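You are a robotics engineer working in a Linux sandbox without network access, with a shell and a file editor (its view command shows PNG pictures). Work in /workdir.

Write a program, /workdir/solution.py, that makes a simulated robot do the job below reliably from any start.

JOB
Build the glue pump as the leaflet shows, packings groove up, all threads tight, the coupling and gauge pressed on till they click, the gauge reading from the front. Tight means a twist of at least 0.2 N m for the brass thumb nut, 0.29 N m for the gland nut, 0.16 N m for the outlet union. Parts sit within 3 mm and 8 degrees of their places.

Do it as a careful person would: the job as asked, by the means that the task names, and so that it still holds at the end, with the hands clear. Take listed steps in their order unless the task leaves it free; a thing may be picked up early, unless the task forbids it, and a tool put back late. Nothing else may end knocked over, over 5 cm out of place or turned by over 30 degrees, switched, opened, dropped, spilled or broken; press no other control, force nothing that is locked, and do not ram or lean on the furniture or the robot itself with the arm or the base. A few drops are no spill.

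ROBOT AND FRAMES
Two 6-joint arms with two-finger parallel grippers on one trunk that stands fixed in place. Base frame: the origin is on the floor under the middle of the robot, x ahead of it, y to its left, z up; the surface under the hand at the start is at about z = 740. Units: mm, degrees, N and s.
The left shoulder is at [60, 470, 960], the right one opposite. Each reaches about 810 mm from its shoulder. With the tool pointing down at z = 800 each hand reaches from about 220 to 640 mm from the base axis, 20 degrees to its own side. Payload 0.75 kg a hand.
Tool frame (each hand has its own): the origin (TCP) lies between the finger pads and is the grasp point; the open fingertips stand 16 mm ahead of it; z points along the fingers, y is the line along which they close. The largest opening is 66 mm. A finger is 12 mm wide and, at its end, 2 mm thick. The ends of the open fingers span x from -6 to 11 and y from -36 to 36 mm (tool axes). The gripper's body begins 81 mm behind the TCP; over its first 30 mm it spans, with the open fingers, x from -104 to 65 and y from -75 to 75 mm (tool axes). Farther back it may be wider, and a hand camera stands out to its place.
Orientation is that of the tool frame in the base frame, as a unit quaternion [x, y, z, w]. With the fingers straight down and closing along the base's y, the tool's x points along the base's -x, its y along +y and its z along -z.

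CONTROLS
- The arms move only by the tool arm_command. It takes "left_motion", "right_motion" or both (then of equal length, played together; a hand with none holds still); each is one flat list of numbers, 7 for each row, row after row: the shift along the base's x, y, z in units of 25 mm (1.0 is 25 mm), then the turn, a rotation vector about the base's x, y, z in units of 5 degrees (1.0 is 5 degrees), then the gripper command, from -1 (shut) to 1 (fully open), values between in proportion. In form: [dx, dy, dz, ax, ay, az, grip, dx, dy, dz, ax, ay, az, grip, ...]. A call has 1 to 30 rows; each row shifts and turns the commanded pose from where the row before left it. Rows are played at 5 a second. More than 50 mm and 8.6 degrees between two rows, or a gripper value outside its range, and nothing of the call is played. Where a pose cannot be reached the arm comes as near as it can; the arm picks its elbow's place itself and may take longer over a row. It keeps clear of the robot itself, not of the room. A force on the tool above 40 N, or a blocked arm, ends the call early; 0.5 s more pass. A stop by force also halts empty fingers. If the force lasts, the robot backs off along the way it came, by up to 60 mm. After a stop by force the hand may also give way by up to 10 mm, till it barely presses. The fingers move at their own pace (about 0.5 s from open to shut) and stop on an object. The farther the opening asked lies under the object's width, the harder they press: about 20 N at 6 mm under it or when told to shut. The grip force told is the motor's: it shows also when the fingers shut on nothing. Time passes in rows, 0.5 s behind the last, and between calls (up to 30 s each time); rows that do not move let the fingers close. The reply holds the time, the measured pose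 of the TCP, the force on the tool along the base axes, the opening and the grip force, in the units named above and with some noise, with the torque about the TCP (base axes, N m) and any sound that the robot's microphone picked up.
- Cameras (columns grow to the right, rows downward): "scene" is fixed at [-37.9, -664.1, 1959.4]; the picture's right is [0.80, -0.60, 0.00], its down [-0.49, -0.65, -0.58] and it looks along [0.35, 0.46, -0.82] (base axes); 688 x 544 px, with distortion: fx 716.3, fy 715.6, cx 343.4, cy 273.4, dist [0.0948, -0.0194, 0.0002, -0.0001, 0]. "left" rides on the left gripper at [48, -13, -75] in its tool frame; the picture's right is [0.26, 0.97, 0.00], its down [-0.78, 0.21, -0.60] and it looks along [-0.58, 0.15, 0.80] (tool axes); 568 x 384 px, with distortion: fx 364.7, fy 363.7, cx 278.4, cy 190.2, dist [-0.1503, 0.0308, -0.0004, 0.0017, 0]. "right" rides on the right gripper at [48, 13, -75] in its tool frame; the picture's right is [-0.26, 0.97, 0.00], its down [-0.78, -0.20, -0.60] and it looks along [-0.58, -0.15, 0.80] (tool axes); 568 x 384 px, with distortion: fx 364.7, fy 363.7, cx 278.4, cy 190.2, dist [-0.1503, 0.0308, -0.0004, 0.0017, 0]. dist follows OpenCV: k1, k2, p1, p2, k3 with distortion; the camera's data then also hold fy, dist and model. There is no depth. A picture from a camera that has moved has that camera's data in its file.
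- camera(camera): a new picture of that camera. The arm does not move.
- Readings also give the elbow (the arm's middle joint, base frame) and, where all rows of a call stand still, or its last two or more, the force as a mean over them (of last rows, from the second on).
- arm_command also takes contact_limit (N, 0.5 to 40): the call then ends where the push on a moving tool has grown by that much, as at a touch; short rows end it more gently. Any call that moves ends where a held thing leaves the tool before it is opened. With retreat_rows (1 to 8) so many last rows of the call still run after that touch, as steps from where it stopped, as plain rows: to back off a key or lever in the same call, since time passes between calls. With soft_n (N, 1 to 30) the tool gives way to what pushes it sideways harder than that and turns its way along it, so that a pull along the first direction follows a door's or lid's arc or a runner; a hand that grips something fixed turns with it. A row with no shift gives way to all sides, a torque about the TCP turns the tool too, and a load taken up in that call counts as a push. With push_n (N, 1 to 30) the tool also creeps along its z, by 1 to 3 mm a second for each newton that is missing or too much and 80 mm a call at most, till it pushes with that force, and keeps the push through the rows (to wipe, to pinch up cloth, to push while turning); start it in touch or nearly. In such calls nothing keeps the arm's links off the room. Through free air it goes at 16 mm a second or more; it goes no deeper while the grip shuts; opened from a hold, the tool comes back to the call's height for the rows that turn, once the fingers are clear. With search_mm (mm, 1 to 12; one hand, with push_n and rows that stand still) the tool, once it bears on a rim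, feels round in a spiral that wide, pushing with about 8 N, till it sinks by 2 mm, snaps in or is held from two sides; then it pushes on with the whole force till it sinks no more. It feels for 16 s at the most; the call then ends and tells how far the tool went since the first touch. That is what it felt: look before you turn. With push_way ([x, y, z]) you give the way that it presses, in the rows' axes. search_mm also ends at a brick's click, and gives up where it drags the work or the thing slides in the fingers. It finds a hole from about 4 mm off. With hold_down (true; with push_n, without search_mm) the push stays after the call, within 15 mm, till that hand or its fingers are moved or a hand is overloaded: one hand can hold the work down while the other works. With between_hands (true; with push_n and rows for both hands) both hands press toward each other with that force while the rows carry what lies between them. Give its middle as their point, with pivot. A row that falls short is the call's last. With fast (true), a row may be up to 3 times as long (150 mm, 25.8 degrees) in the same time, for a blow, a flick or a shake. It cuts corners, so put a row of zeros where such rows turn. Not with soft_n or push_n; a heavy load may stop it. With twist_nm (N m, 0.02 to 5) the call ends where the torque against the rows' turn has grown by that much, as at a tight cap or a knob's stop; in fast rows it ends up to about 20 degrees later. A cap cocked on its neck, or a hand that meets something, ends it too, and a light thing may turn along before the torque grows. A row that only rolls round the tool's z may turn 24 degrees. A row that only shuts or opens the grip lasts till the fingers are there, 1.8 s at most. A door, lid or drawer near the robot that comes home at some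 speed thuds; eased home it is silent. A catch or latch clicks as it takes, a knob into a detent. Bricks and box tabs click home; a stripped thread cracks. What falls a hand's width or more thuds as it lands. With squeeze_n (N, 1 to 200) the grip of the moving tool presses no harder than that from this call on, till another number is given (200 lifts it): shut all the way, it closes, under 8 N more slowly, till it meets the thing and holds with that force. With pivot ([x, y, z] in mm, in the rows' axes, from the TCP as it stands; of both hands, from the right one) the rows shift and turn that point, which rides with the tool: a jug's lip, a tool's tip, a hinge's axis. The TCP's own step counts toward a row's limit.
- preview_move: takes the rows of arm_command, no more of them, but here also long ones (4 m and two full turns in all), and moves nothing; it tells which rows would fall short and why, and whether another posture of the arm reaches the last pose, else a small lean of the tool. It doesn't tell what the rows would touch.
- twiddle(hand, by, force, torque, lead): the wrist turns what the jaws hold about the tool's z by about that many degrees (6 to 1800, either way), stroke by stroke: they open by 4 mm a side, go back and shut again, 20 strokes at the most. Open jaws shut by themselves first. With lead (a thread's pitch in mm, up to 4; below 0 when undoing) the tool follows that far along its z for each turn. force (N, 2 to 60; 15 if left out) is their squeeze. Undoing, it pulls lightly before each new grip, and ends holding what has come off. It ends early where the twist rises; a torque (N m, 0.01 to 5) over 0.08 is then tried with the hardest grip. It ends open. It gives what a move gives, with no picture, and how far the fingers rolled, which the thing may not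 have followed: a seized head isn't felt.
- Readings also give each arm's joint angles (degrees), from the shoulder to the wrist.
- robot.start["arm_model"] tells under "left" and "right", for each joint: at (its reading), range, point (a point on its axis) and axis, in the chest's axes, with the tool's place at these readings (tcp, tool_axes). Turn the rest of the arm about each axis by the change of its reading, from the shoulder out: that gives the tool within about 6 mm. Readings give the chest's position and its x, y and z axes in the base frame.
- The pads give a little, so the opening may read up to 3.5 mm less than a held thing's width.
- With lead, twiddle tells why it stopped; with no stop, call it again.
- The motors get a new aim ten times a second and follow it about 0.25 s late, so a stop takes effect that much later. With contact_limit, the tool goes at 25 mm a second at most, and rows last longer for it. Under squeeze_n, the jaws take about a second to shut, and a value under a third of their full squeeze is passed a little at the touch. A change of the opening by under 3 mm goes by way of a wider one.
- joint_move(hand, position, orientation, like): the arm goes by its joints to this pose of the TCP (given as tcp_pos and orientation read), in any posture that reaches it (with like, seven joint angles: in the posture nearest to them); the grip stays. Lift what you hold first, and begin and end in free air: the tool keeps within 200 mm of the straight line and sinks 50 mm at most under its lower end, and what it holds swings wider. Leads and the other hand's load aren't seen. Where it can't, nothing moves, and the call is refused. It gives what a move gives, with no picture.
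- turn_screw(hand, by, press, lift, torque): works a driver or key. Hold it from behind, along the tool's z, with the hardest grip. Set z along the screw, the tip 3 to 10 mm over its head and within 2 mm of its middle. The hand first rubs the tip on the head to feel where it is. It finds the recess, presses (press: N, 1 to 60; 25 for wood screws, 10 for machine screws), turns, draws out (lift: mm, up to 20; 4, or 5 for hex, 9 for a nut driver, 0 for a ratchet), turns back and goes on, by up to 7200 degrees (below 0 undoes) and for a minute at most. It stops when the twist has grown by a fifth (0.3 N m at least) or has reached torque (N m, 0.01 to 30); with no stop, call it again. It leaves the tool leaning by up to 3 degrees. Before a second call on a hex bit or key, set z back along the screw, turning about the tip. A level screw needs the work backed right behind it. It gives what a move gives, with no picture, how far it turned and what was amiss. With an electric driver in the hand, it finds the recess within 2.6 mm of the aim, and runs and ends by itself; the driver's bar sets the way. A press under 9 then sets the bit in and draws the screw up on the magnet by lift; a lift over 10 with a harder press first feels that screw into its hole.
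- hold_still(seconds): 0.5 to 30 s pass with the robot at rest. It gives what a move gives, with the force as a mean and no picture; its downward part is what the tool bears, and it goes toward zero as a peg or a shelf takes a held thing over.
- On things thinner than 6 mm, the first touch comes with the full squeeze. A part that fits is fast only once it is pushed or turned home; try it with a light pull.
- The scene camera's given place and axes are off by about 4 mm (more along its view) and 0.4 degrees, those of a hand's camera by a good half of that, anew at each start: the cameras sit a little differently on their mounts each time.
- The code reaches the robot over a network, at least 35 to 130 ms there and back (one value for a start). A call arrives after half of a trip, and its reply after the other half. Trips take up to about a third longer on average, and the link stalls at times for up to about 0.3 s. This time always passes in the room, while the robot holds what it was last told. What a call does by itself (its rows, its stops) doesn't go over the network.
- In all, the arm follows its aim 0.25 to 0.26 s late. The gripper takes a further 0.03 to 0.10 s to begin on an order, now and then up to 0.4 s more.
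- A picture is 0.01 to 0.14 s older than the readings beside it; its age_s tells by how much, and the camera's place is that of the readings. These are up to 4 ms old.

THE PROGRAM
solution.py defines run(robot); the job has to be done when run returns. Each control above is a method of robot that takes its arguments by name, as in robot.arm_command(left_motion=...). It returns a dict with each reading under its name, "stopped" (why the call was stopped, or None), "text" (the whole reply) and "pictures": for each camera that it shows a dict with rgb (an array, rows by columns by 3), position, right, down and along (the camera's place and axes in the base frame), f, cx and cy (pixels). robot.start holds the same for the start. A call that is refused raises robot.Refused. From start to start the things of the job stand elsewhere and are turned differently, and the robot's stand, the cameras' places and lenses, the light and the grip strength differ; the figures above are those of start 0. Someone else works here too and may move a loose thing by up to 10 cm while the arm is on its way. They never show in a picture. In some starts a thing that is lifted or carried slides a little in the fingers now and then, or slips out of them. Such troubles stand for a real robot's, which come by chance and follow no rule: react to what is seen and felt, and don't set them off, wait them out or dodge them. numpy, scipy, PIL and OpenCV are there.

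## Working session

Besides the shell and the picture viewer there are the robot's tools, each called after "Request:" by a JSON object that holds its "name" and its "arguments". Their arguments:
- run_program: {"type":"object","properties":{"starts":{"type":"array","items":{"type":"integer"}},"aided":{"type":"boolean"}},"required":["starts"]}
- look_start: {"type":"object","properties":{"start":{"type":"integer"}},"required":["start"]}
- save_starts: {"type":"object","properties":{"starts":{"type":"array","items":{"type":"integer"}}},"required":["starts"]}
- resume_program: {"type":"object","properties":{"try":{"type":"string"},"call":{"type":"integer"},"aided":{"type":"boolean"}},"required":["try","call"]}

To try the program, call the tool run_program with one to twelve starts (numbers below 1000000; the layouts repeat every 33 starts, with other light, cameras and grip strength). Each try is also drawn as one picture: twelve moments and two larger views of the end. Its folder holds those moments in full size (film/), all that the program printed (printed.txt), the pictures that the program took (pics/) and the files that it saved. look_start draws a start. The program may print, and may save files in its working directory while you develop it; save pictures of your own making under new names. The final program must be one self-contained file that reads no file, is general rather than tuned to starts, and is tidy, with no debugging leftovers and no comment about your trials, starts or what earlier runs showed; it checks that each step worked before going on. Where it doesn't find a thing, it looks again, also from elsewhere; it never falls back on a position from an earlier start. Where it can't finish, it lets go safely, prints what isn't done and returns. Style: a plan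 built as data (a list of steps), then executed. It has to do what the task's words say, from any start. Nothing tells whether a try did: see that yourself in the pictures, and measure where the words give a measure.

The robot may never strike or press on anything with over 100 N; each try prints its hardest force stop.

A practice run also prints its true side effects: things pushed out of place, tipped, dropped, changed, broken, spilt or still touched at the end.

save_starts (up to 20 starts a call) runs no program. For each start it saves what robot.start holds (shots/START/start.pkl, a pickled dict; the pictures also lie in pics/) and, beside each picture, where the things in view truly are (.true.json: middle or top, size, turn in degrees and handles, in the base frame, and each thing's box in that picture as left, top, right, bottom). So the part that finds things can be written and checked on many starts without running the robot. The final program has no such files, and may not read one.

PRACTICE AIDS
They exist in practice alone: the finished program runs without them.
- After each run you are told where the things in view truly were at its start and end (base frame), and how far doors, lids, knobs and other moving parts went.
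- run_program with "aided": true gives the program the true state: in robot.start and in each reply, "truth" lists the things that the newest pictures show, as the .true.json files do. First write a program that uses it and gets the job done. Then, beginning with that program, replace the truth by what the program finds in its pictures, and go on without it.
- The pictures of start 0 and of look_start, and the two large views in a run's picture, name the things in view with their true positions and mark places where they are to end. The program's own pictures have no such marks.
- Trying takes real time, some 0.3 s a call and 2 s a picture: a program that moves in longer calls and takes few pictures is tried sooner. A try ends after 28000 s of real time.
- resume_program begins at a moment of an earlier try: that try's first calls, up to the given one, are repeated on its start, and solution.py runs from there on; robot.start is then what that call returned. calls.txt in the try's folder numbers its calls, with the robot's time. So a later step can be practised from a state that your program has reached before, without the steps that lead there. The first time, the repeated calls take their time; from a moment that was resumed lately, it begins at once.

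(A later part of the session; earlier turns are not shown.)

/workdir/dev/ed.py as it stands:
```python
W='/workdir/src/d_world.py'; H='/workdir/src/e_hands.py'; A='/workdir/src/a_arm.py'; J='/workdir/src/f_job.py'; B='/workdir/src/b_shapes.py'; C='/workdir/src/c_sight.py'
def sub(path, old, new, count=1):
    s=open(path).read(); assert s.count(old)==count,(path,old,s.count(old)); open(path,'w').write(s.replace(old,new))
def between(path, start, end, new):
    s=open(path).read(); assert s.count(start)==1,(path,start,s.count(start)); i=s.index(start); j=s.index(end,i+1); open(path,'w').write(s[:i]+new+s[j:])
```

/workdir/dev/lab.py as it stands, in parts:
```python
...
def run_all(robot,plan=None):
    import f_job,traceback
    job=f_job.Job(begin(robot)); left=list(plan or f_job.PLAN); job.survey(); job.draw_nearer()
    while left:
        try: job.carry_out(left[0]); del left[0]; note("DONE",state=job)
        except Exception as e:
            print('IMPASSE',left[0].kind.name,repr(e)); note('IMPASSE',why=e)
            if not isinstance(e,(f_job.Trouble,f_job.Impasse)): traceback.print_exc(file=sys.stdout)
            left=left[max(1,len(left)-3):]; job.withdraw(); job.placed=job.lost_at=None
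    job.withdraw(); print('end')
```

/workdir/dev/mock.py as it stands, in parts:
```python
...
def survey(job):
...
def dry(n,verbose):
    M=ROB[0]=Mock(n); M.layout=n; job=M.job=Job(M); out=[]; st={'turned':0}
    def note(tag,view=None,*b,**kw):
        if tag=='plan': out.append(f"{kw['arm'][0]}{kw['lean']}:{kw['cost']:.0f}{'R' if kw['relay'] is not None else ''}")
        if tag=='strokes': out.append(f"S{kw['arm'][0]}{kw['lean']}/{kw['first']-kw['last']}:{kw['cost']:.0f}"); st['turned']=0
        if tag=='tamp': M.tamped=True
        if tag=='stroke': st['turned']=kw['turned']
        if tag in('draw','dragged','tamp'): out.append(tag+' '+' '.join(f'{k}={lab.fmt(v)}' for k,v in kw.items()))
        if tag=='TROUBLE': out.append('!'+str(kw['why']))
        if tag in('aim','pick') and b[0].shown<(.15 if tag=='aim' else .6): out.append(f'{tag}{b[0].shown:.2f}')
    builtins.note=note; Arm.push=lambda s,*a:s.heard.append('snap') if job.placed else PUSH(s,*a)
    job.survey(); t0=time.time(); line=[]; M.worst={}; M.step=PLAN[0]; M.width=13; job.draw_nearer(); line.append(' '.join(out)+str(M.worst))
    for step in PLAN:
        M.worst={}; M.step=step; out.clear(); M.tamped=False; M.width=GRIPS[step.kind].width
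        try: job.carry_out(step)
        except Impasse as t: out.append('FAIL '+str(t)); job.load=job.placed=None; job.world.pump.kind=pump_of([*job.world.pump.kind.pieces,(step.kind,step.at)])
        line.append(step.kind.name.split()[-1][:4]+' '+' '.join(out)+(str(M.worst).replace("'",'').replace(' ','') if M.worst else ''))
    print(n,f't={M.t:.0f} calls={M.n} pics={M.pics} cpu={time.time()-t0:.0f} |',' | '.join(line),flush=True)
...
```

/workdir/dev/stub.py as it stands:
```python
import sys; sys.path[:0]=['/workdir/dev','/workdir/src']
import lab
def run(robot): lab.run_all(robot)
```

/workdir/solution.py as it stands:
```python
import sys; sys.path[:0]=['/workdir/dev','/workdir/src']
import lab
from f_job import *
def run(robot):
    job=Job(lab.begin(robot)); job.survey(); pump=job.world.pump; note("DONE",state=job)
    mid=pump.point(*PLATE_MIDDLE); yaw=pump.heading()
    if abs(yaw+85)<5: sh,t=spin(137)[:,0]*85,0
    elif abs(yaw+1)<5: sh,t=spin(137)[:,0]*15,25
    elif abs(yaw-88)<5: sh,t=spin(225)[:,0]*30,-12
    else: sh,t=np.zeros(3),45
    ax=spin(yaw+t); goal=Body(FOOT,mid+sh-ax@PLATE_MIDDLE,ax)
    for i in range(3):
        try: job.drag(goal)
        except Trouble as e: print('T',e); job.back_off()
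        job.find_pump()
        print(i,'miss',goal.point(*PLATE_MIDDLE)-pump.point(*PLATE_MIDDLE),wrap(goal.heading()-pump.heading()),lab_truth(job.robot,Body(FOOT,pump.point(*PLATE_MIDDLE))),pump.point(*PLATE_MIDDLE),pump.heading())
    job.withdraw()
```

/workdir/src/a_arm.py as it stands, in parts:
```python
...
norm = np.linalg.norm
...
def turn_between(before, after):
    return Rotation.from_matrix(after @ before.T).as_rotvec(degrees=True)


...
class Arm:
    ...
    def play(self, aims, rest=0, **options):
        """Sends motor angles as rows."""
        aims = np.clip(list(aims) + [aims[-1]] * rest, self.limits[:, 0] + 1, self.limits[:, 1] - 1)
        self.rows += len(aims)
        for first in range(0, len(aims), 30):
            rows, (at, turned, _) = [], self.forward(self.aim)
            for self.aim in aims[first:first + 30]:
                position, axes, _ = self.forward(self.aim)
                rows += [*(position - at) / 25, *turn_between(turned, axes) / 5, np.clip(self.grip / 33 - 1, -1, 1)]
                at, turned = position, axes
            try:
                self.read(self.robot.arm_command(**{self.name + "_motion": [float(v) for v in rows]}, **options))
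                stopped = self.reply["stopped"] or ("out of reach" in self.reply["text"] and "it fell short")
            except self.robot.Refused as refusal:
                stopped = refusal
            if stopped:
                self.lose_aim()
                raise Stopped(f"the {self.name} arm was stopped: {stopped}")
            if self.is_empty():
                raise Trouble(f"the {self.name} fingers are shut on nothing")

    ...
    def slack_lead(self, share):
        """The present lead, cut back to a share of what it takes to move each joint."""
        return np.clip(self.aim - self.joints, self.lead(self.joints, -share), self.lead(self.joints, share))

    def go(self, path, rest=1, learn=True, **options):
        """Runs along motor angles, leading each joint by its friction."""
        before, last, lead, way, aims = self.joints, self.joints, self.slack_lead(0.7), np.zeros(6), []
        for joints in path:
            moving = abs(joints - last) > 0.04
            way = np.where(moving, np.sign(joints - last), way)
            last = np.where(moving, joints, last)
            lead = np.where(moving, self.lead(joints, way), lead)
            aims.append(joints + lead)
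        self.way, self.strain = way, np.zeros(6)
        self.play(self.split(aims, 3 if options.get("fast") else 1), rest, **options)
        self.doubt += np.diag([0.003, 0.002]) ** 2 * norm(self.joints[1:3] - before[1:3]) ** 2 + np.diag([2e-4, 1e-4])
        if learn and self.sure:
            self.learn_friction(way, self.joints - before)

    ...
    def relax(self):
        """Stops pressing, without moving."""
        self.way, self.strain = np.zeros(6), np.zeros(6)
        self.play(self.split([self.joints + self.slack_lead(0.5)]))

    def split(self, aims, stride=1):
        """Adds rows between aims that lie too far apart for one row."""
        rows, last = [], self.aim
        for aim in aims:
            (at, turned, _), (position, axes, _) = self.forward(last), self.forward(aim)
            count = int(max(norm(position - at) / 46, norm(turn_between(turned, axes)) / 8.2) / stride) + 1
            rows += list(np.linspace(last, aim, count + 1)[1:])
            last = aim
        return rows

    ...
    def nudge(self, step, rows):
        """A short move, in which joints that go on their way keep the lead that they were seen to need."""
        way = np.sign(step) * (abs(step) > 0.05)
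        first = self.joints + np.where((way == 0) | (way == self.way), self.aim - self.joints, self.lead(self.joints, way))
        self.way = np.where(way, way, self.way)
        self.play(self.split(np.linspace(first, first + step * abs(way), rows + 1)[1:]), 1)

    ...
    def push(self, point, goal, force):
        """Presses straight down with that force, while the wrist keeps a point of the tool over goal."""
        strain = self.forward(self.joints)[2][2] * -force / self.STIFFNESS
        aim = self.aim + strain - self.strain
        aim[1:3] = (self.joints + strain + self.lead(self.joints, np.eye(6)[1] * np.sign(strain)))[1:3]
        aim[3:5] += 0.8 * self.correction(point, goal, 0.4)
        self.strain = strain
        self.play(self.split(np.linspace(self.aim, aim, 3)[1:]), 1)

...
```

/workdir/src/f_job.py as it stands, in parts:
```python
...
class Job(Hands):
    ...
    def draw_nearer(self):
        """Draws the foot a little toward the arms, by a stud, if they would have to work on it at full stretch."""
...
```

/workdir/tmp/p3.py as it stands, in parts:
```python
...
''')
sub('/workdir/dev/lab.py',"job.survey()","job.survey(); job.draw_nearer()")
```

Request:
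{"name": "run_program", "arguments": {"starts": [14,10,16,0], "aided": true}}

```text
start 14: the program ran to its end; ended at 209 s after 89 calls; force stops 1, the hardest at 40 N; side effects: none; picture: runs/037_start14/film.png
truly, at the start (base frame, mm): pump foot middle [552.0, 1.0, 800.0], turned -85.0 degrees; ceramic valve seat middle [400.0, 349.0, 748.0], turned 73.0 degrees; large steel ball middle [305.0, 405.0, 749.0], turned 28.0 degrees; brass ball cage middle [420.0, 442.0, 757.0], turned -90.0 degrees; pump cylinder middle [445.0, 193.0, 778.0], turned -87.0 degrees; orange gasket middle [563.0, 386.0, 744.0], turned -30.0 degrees; pump piston middle [510.0, 191.0, 790.0], turned -91.0 degrees; top casting middle [721.0, 322.0, 761.0], turned -13.0 degrees; support ring middle [414.0, -381.0, 744.0], turned -180.0 degrees; blue packing middle [381.0, -237.0, 744.0], turned -104.0 degrees; white packing middle [505.0, -317.0, 744.0], turned 13.0 degrees; blue packing middle [309.0, -272.0, 744.0], turned -108.0 degrees; small steel ball middle [375.0, 51.0, 747.0], turned -54.0 degrees; brass thumb nut middle [324.0, 95.0, 747.0], turned -179.0 degrees; brass thumb nut middle [407.0, 6.0, 747.0], turned -153.0 degrees; brass thumb nut middle [490.0, -211.0, 747.0], turned 98.0 degrees
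truly, at the end (base frame, mm): pump foot middle [551.0, 2.0, 800.0], turned -85.0 degrees; ceramic valve seat middle [400.0, 349.0, 748.0], turned 73.0 degrees; large steel ball middle [305.0, 405.0, 749.0], turned 28.0 degrees; brass ball cage middle [420.0, 442.0, 757.0], turned -90.0 degrees; pump cylinder middle [445.0, 193.0, 778.0], turned -87.0 degrees; orange gasket middle [563.0, 386.0, 744.0], turned -30.0 degrees; pump piston middle [510.0, 191.0, 790.0], turned -91.0 degrees; top casting middle [721.0, 322.0, 761.0], turned -13.0 degrees; support ring middle [414.0, -381.0, 744.0], turned -180.0 degrees; blue packing middle [381.0, -237.0, 744.0], turned -104.0 degrees; white packing middle [505.0, -317.0, 744.0], turned 13.0 degrees; blue packing middle [309.0, -272.0, 744.0], turned -108.0 degrees; small steel ball middle [375.0, 51.0, 747.0], turned -54.0 degrees; brass thumb nut middle [324.0, 95.0, 747.0], turned -179.0 degrees; brass thumb nut middle [407.0, 6.0, 747.0], turned -153.0 degrees; brass thumb nut middle [490.0, -211.0, 747.0], turned 98.0 degrees
T the left arm was stopped: stopped in row 6 (left hand): the held thing left the tool; the commanded pose is now the measured one
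0 miss [-61.3  57.9  -0.0] -0.2847690982977156 foot(551,1,60 t0 y-85) [551.3   3.5 758.0] -85.19741435204627
T the left arm was stopped: stopped in row 5 (left hand): the held thing left the tool; the commanded pose is now the measured one
1 miss [-61.3  57.5  -0.0] -0.3279512668426037 foot(551,2,60 t0 y-85) [551.3   3.9 758.0] -85.15423218350139
T the left arm was stopped: stopped in row 3 (left hand): the force on the tool passed its limit at 40 N (the readings are from after the stop); the commanded pose is now the measured one
2 miss [-60.6  57.3  -0.0] -0.44997214214353676 foot(551,2,60 t0 y-85) [550.6   4.1 758.0] -85.03221130820044

start 10: the program ran to its end; ended at 230 s after 97 calls; force stops 3, the hardest at 40 N; side effects: none; picture: runs/037_start10/film.png
truly, at the start (base frame, mm): pump foot middle [504.0, -30.0, 800.0], turned -1.0 degrees; ceramic valve seat middle [421.0, 496.0, 748.0], turned 94.0 degrees; large steel ball middle [418.0, 140.0, 749.0], turned 87.0 degrees; brass ball cage middle [448.0, 390.0, 757.0], turned 62.0 degrees; pump cylinder middle [327.0, 20.0, 778.0], turned -135.0 degrees; orange gasket middle [338.0, 155.0, 744.0], turned -47.0 degrees; pump piston middle [565.0, 492.0, 790.0], turned -2.0 degrees; top casting middle [523.0, 169.0, 761.0], turned -180.0 degrees; support ring middle [429.0, -395.0, 744.0], turned -121.0 degrees; blue packing middle [438.0, -152.0, 744.0], turned -15.0 degrees; white packing middle [516.0, -356.0, 744.0], turned -86.0 degrees; blue packing middle [442.0, -253.0, 744.0], turned -100.0 degrees; small steel ball middle [500.0, 313.0, 747.0], turned -41.0 degrees; brass thumb nut middle [360.0, -207.0, 747.0], turned 138.0 degrees; brass thumb nut middle [285.0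, -146.0, 747.0], turned -96.0 degrees; brass thumb nut middle [502.0, -140.0, 747.0], turned -166.0 degrees
truly, at the end (base frame, mm): pump foot middle [501.0, -27.0, 800.0], turned 0.0 degrees; large steel ball middle [418.0, 140.0, 749.0], turned 87.0 degrees; pump cylinder middle [327.0, 20.0, 778.0], turned -135.0 degrees; orange gasket middle [338.0, 155.0, 744.0], turned -47.0 degrees; pump piston middle [565.0, 492.0, 790.0], turned -2.0 degrees; top casting middle [523.0, 169.0, 761.0], turned -180.0 degrees; support ring middle [429.0, -395.0, 744.0], turned -121.0 degrees; blue packing middle [438.0, -152.0, 744.0], turned -15.0 degrees; white packing middle [516.0, -356.0, 744.0], turned -86.0 degrees; blue packing middle [442.0, -253.0, 744.0], turned -100.0 degrees; small steel ball middle [500.0, 313.0, 747.0], turned -41.0 degrees; brass thumb nut middle [360.0, -207.0, 747.0], turned 138.0 degrees; brass thumb nut middle [285.0, -146.0, 747.0], turned -96.0 degrees; brass thumb nut middle [502.0, -140.0, 747.0], turned -166.0 degrees; gland nut middle [625.0, -200.0, 751.0], turned 146.0 degrees; red rod coupling middle [389.0, -321.0, 753.0], turned 42.0 degrees
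T the left arm was stopped: stopped in row 4 (left hand): the force on the tool passed its limit at 40 N (the readings are from after the stop); the commanded pose is now the measured one
0 miss [-10.4   8.8  -0.0] 24.73854180131974 foot(503,-29,60 t0 y-1) [497.8 -28.7 758.0] -0.9841183274153735
T the left arm was stopped: stopped in row 4 (left hand): the force on the tool passed its limit at 40 N (the readings are from after the stop); the commanded pose is now the measured one
1 miss [-8.9  7.2 -0.0] 24.21018064291826 foot(502,-27,60 t0 y-1) [496.2 -27.1 758.0] -0.45575716901389285
T the left arm was stopped: stopped in row 4 (left hand): the force on the tool passed its limit at 40 N (the readings are from after the stop); the commanded pose is now the measured one
2 miss [-8.1  6.5 -0.0] 23.91642174676531 foot(501,-27,60 t0 y0) [495.5 -26.4 758.0] -0.16199827286094148

start 16: the program ran to its end; ended at 206 s after 95 calls; force stops 2, the hardest at 40 N; side effects: none; picture: runs/037_start16/film.png
truly, at the start (base frame, mm): pump foot middle [488.0, -41.0, 800.0], turned 88.0 degrees; ceramic valve seat middle [351.0, 490.0, 748.0], turned 32.0 degrees; large steel ball middle [297.0, 246.0, 749.0], turned -77.0 degrees; brass ball cage middle [384.0, 401.0, 757.0], turned -16.0 degrees; pump cylinder middle [553.0, 190.0, 778.0], turned -71.0 degrees; orange gasket middle [323.0, 151.0, 744.0], turned -15.0 degrees; pump piston middle [667.0, 370.0, 790.0], turned 87.0 degrees; top casting middle [556.0, 301.0, 761.0], turned -6.0 degrees; support ring middle [290.0, -139.0, 744.0], turned 52.0 degrees; blue packing middle [382.0, -164.0, 744.0], turned -77.0 degrees; white packing middle [518.0, -340.0, 744.0], turned 76.0 degrees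; blue packing middle [445.0, -308.0, 744.0], turned -117.0 degrees; small steel ball middle [392.0, 65.0, 747.0], turned 152.0 degrees; brass thumb nut middle [532.0, -240.0, 747.0], turned 141.0 degrees; brass thumb nut middle [320.0, -82.0, 747.0], turned 136.0 degrees; brass thumb nut middle [455.0, 118.0, 747.0], turned 161.0 degrees
truly, at the end (base frame, mm): pump foot middle [479.0, -48.0, 800.0], turned 82.0 degrees; large steel ball middle [297.0, 246.0, 749.0], turned -77.0 degrees; brass ball cage middle [384.0, 401.0, 757.0], turned -16.0 degrees; pump cylinder middle [553.0, 190.0, 778.0], turned -71.0 degrees; orange gasket middle [323.0, 151.0, 744.0], turned -15.0 degrees; pump piston middle [667.0, 370.0, 790.0], turned 87.0 degrees; top casting middle [556.0, 301.0, 761.0], turned -6.0 degrees; support ring middle [290.0, -139.0, 744.0], turned 52.0 degrees; blue packing middle [382.0, -164.0, 744.0], turned -77.0 degrees; white packing middle [518.0, -340.0, 744.0], turned 76.0 degrees; blue packing middle [445.0, -308.0, 744.0], turned -117.0 degrees; brass thumb nut middle [532.0, -240.0, 747.0], turned 141.0 degrees; brass thumb nut middle [320.0, -82.0, 747.0], turned 136.0 degrees; gland nut middle [299.0, 58.0, 751.0], turned 14.0 degrees; red rod coupling middle [365.0, -291.0, 753.0], turned -108.0 degrees; outlet union middle [329.0, -219.0, 762.0], turned 165.0 degrees
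T the right arm was stopped: stopped in row 4 (right hand): the force on the tool passed its limit at 40 N (the readings are from after the stop); the commanded pose is now the measured one
0 miss [-17.9 -18.7   0.0] -9.722882887727678 foot(484,-44,60 t0 y86) [483.8 -44.1 758.0] 85.29414323407127
T the right arm was stopped: stopped in row 7 (right hand): the held thing left the tool; the commanded pose is now the measured one
1 miss [-15.7 -17.2   0.0] -8.41901176582391 foot(482,-46,60 t0 y84) [481.6 -45.6 758.0] 83.9902721121675
T the right arm was stopped: stopped in row 4 (right hand): the force on the tool passed its limit at 40 N (the readings are from after the stop); the commanded pose is now the measured one
2 miss [-12.3 -15.2   0.0] -6.5900691981316015 foot(479,-48,60 t0 y82) [478.2 -47.6 758.0] 82.1613295444752

start 0: the program ran to its end; ended at 226 s after 100 calls; force stops 0; side effects: none; picture: runs/037_start0/film.png
truly, at the start (base frame, mm): pump foot middle [428.0, 12.0, 800.0], turned 23.0 degrees; ceramic valve seat middle [567.0, 199.0, 748.0], turned 9.0 degrees; large steel ball middle [553.0, 151.0, 749.0], turned -56.0 degrees; brass ball cage middle [337.0, 386.0, 757.0], turned -148.0 degrees; pump cylinder middle [493.0, 243.0, 778.0], turned 50.0 degrees; orange gasket middle [502.0, 483.0, 744.0], turned -143.0 degrees; pump piston middle [466.0, 368.0, 790.0], turned 157.0 degrees; top casting middle [653.0, 418.0, 761.0], turned -122.0 degrees; support ring middle [632.0, -246.0, 744.0], turned 74.0 degrees; blue packing middle [416.0, -179.0, 744.0], turned 115.0 degrees; white packing middle [364.0, -339.0, 744.0], turned -74.0 degrees; blue packing middle [533.0, -244.0, 744.0], turned -68.0 degrees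; small steel ball middle [429.0, 270.0, 747.0], turned 73.0 degrees; brass thumb nut middle [533.0, -144.0, 747.0], turned -81.0 degrees; brass thumb nut middle [343.0, -168.0, 747.0], turned -141.0 degrees; brass thumb nut middle [601.0, -442.0, 747.0], turned -83.0 degrees
truly, at the end (base frame, mm): pump foot middle [436.0, 4.0, 800.0], turned 28.0 degrees; ceramic valve seat middle [567.0, 199.0, 748.0], turned 9.0 degrees; large steel ball middle [553.0, 151.0, 749.0], turned -56.0 degrees; brass ball cage middle [337.0, 386.0, 757.0], turned -148.0 degrees; pump cylinder middle [493.0, 243.0, 778.0], turned 50.0 degrees; orange gasket middle [502.0, 483.0, 744.0], turned -143.0 degrees; pump piston middle [466.0, 368.0, 790.0], turned 157.0 degrees; top casting middle [653.0, 418.0, 761.0], turned -122.0 degrees; support ring middle [632.0, -246.0, 744.0], turned 74.0 degrees; blue packing middle [416.0, -179.0, 744.0], turned 115.0 degrees; white packing middle [364.0, -339.0, 744.0], turned -74.0 degrees; blue packing middle [533.0, -244.0, 744.0], turned -68.0 degrees; small steel ball middle [429.0, 270.0, 747.0], turned 73.0 degrees; brass thumb nut middle [533.0, -144.0, 747.0], turned -81.0 degrees; brass thumb nut middle [343.0, -168.0, 747.0], turned -141.0 degrees; brass thumb nut middle [601.0, -442.0, 747.0], turned -83.0 degrees
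0 miss [-4.5  5.6 -0.0] 37.56099034067222 foot(435,4,60 t0 y28) [433.3   8.3 758.0] 30.39788714281225
T the left arm was stopped: stopped in row 5 (left hand): the held thing left the tool; the commanded pose is now the measured one
1 miss [-6.9  7.7  0.0] 40.16618889943118 foot(435,4,60 t0 y28) [435.8   6.3 758.0] 27.792688584053295
T the left arm was stopped: stopped in row 6 (left hand): the held thing left the tool; the commanded pose is now the measured one
2 miss [-7.3  7.7  0.0] 40.225140816179845 foot(436,4,60 t0 y28) [436.1   6.2 758.0] 27.733736667304612
```

```bash
cd /workdir; ls runs | tail -32 | tr '\n' ' '; echo; grep -h "drag" runs/037_start*/notes.txt | cut -c1-250; grep -h "stopped" runs/037_start*/replies.txt | cut -c1-200 | head -3; python3 - <<'E'
import sys; sys.path.insert(0,'dev')
from ed import *
sub(A,"aims = np.clip(list(aims) + [aims[-1]] * rest, self.limits[:, 0] + 1, self.limits[:, 1] - 1)\n",
"aims = np.clip(list(aims) + [aims[-1]] * rest, self.limits[:, 0] + 1, self.limits[:, 1] - 1)\n        aims = self.split(aims, 3 if options.get(\"fast\") else 1)\n")
sub(A,'self.play(self.split(aims, 3 if options.get("fast") else 1), rest, **options)','self.play(aims, rest, **options)')
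sub(A,"self.play(self.split([self.joints + self.slack_lead(0.5)]))","self.play([self.joints + self.slack_lead(0.5)])")
sub(A,"self.play(self.split(np.linspace(first, first + step * abs(way), rows + 1)[1:]), 1)","self.play(np.linspace(first, first + step * abs(way), rows + 1)[1:], 1)")
sub(A,"self.play(self.split(np.linspace(self.aim, aim, 3)[1:]), 1)","self.play(np.linspace(self.aim, aim, 3)[1:], 1)")
sub(A,"def split(self, aims, stride=1):","def split(self, aims, stride):")
sub(A,"count = int(max(norm(position - at) / 46, norm(turn_between(turned, axes)) / 8.2) / stride) + 1",
      "count = int(max(norm(position - at) / 46, norm(turn_between(turned, axes)) / 8.2) / stride) + 1")
sub('dev/lab.py',"job.survey(); job.draw_nearer()","job.survey()")
E
grep -n "split" src/*.py; cp dev/stub.py solution.py; cd tmp/m;  sed -i 's/job.draw_nearer(); //' /workdir/dev/mock.py; (OMP_NUM_THREADS=1 timeout 500 python3 /workdir/dev/mock.py 16 > m16.txt 2>&1 &) ; OMP_NUM_THREADS=1 timeout 500 python3 /workdir/dev/mock.py 28 > m10.txt 2>&1; sleep 25; cat m16.txt m10.txt | cut -c1-2500
```

```text
031_start8 032_start8 033_start0 033_start12 033_start13 033_start18 033_start19 033_start2 033_start24 033_start27 033_start28 033_start3 033_start5 033_start8 034_start2 035_start13 036_start1 036_start11 036_start16 036_start26 036_start31 036_start35 036_start4 036_start51 036_start57 036_start6 036_start60 036_start9 037_start0 037_start10 037_start14 037_start16 
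57 drag1  lag=[ 30.3 -18.9   0.0] F=[-29.6, -12.0, 1.3] T=[0.06, -0.55, -0.3] rot=[-0.2 -2.2 -1.4]
58 dragged  cost=-133.73 lag=[ 19.4 -17.0   2.4] arm=right lean=14.63 at=[-50.2 -29.0   0.0] went=[32.0 11.2 -2.4] F=[-28.4, -5.3, 6.7] op=2.90
75 arm_command {} t=170.1 left joints allow a turn about the tool's z of: [170.0, -180.0] | stopped in row 5 (left hand): the held thing left the tool; the commanded pose is now the measured one
93 arm_command {} t=210.7 left joints allow a turn about the tool's z of: [170.0, -180.0] | stopped in row 6 (left hand): the held thing left the tool; the commanded pose is now the measured one
56 arm_command {} t=128.5 left joints allow a turn about the tool's z of: [180.0, -170.0] | stops so far: 1, the hardest at 40 N | stopped in row 4 (left hand): the force on the tool passed its limit 
src/a_arm.py:174:        aims = self.split(aims, 3 if options.get("fast") else 1)
src/a_arm.py:258:    def split(self, aims, stride):
src/b_shapes.py:109:        points, tangents, out = np.split(np.vstack(edges), 3, axis=1)
16 t=1881 calls=1030 pics=81 cpu=111 | {} | seat l0:0R r-12:139{hit:5} | ball l0:0R r15:68 | cage l0:0R r22:52{hit:2} | cyli l15:2R r22:27{hit:1} | gask l0:0R r22:21 tamp arm=right lean=21.10 out=[-1.0 -0.0 -0.0] top=[-21.1   0.0   7.6] went=[-3.0 -0.0 -8.6] F=[0.0 0.0 0.0] | pist l29:8R r29:33 | cast l36:127{hit:2} | nut r15:10 Sr22/100:49 | nut r22:21 Sr22/80:62 | nut l29:59 Sl36/50:109 | ring r29:35 | pack r22:35 | pack r22:35 | pack r29:35 | nut r29:35 Sr29/90:72 | coup l0:2R r29:34 Sr29/70:76 | ball l22:20 | unio r0:0R l22:17 Sl22/70:65 | gaug r8:5 Sr22/110:44
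28 t=1708 calls=965 pics=77 cpu=99 | {} | seat l-12:96{hit:3} | ball l-12:43 | cage l22:21{hit:0} | cyli l22:19 | gask l-12:19 tamp arm=left lean=14.04 out=[-1.0 -0.0 -0.0] top=[-21.1  -0.0   7.6] went=[-3.0 -0.0 -8.6] F=[0.0 0.0 0.0] | pist l22:30 | cast l29:37 | nut l43:205R l29:46 Sl29/40:146{hit:3} | nut r0:2R l8:4 Sl0/180:30 | nut r-12:12 Sr15/120:44 | ring r29:68 | pack r29:39 | pack r29:38 | pack r29:38 | nut l22:29 Sl29/100:65 | coup r29:48 Sl29/80:76 | ball l0:0R r-12:13 | unio l0:0R r-12:14 Sr22/50:86 | gaug l-12:11 Sl0/60:54
```

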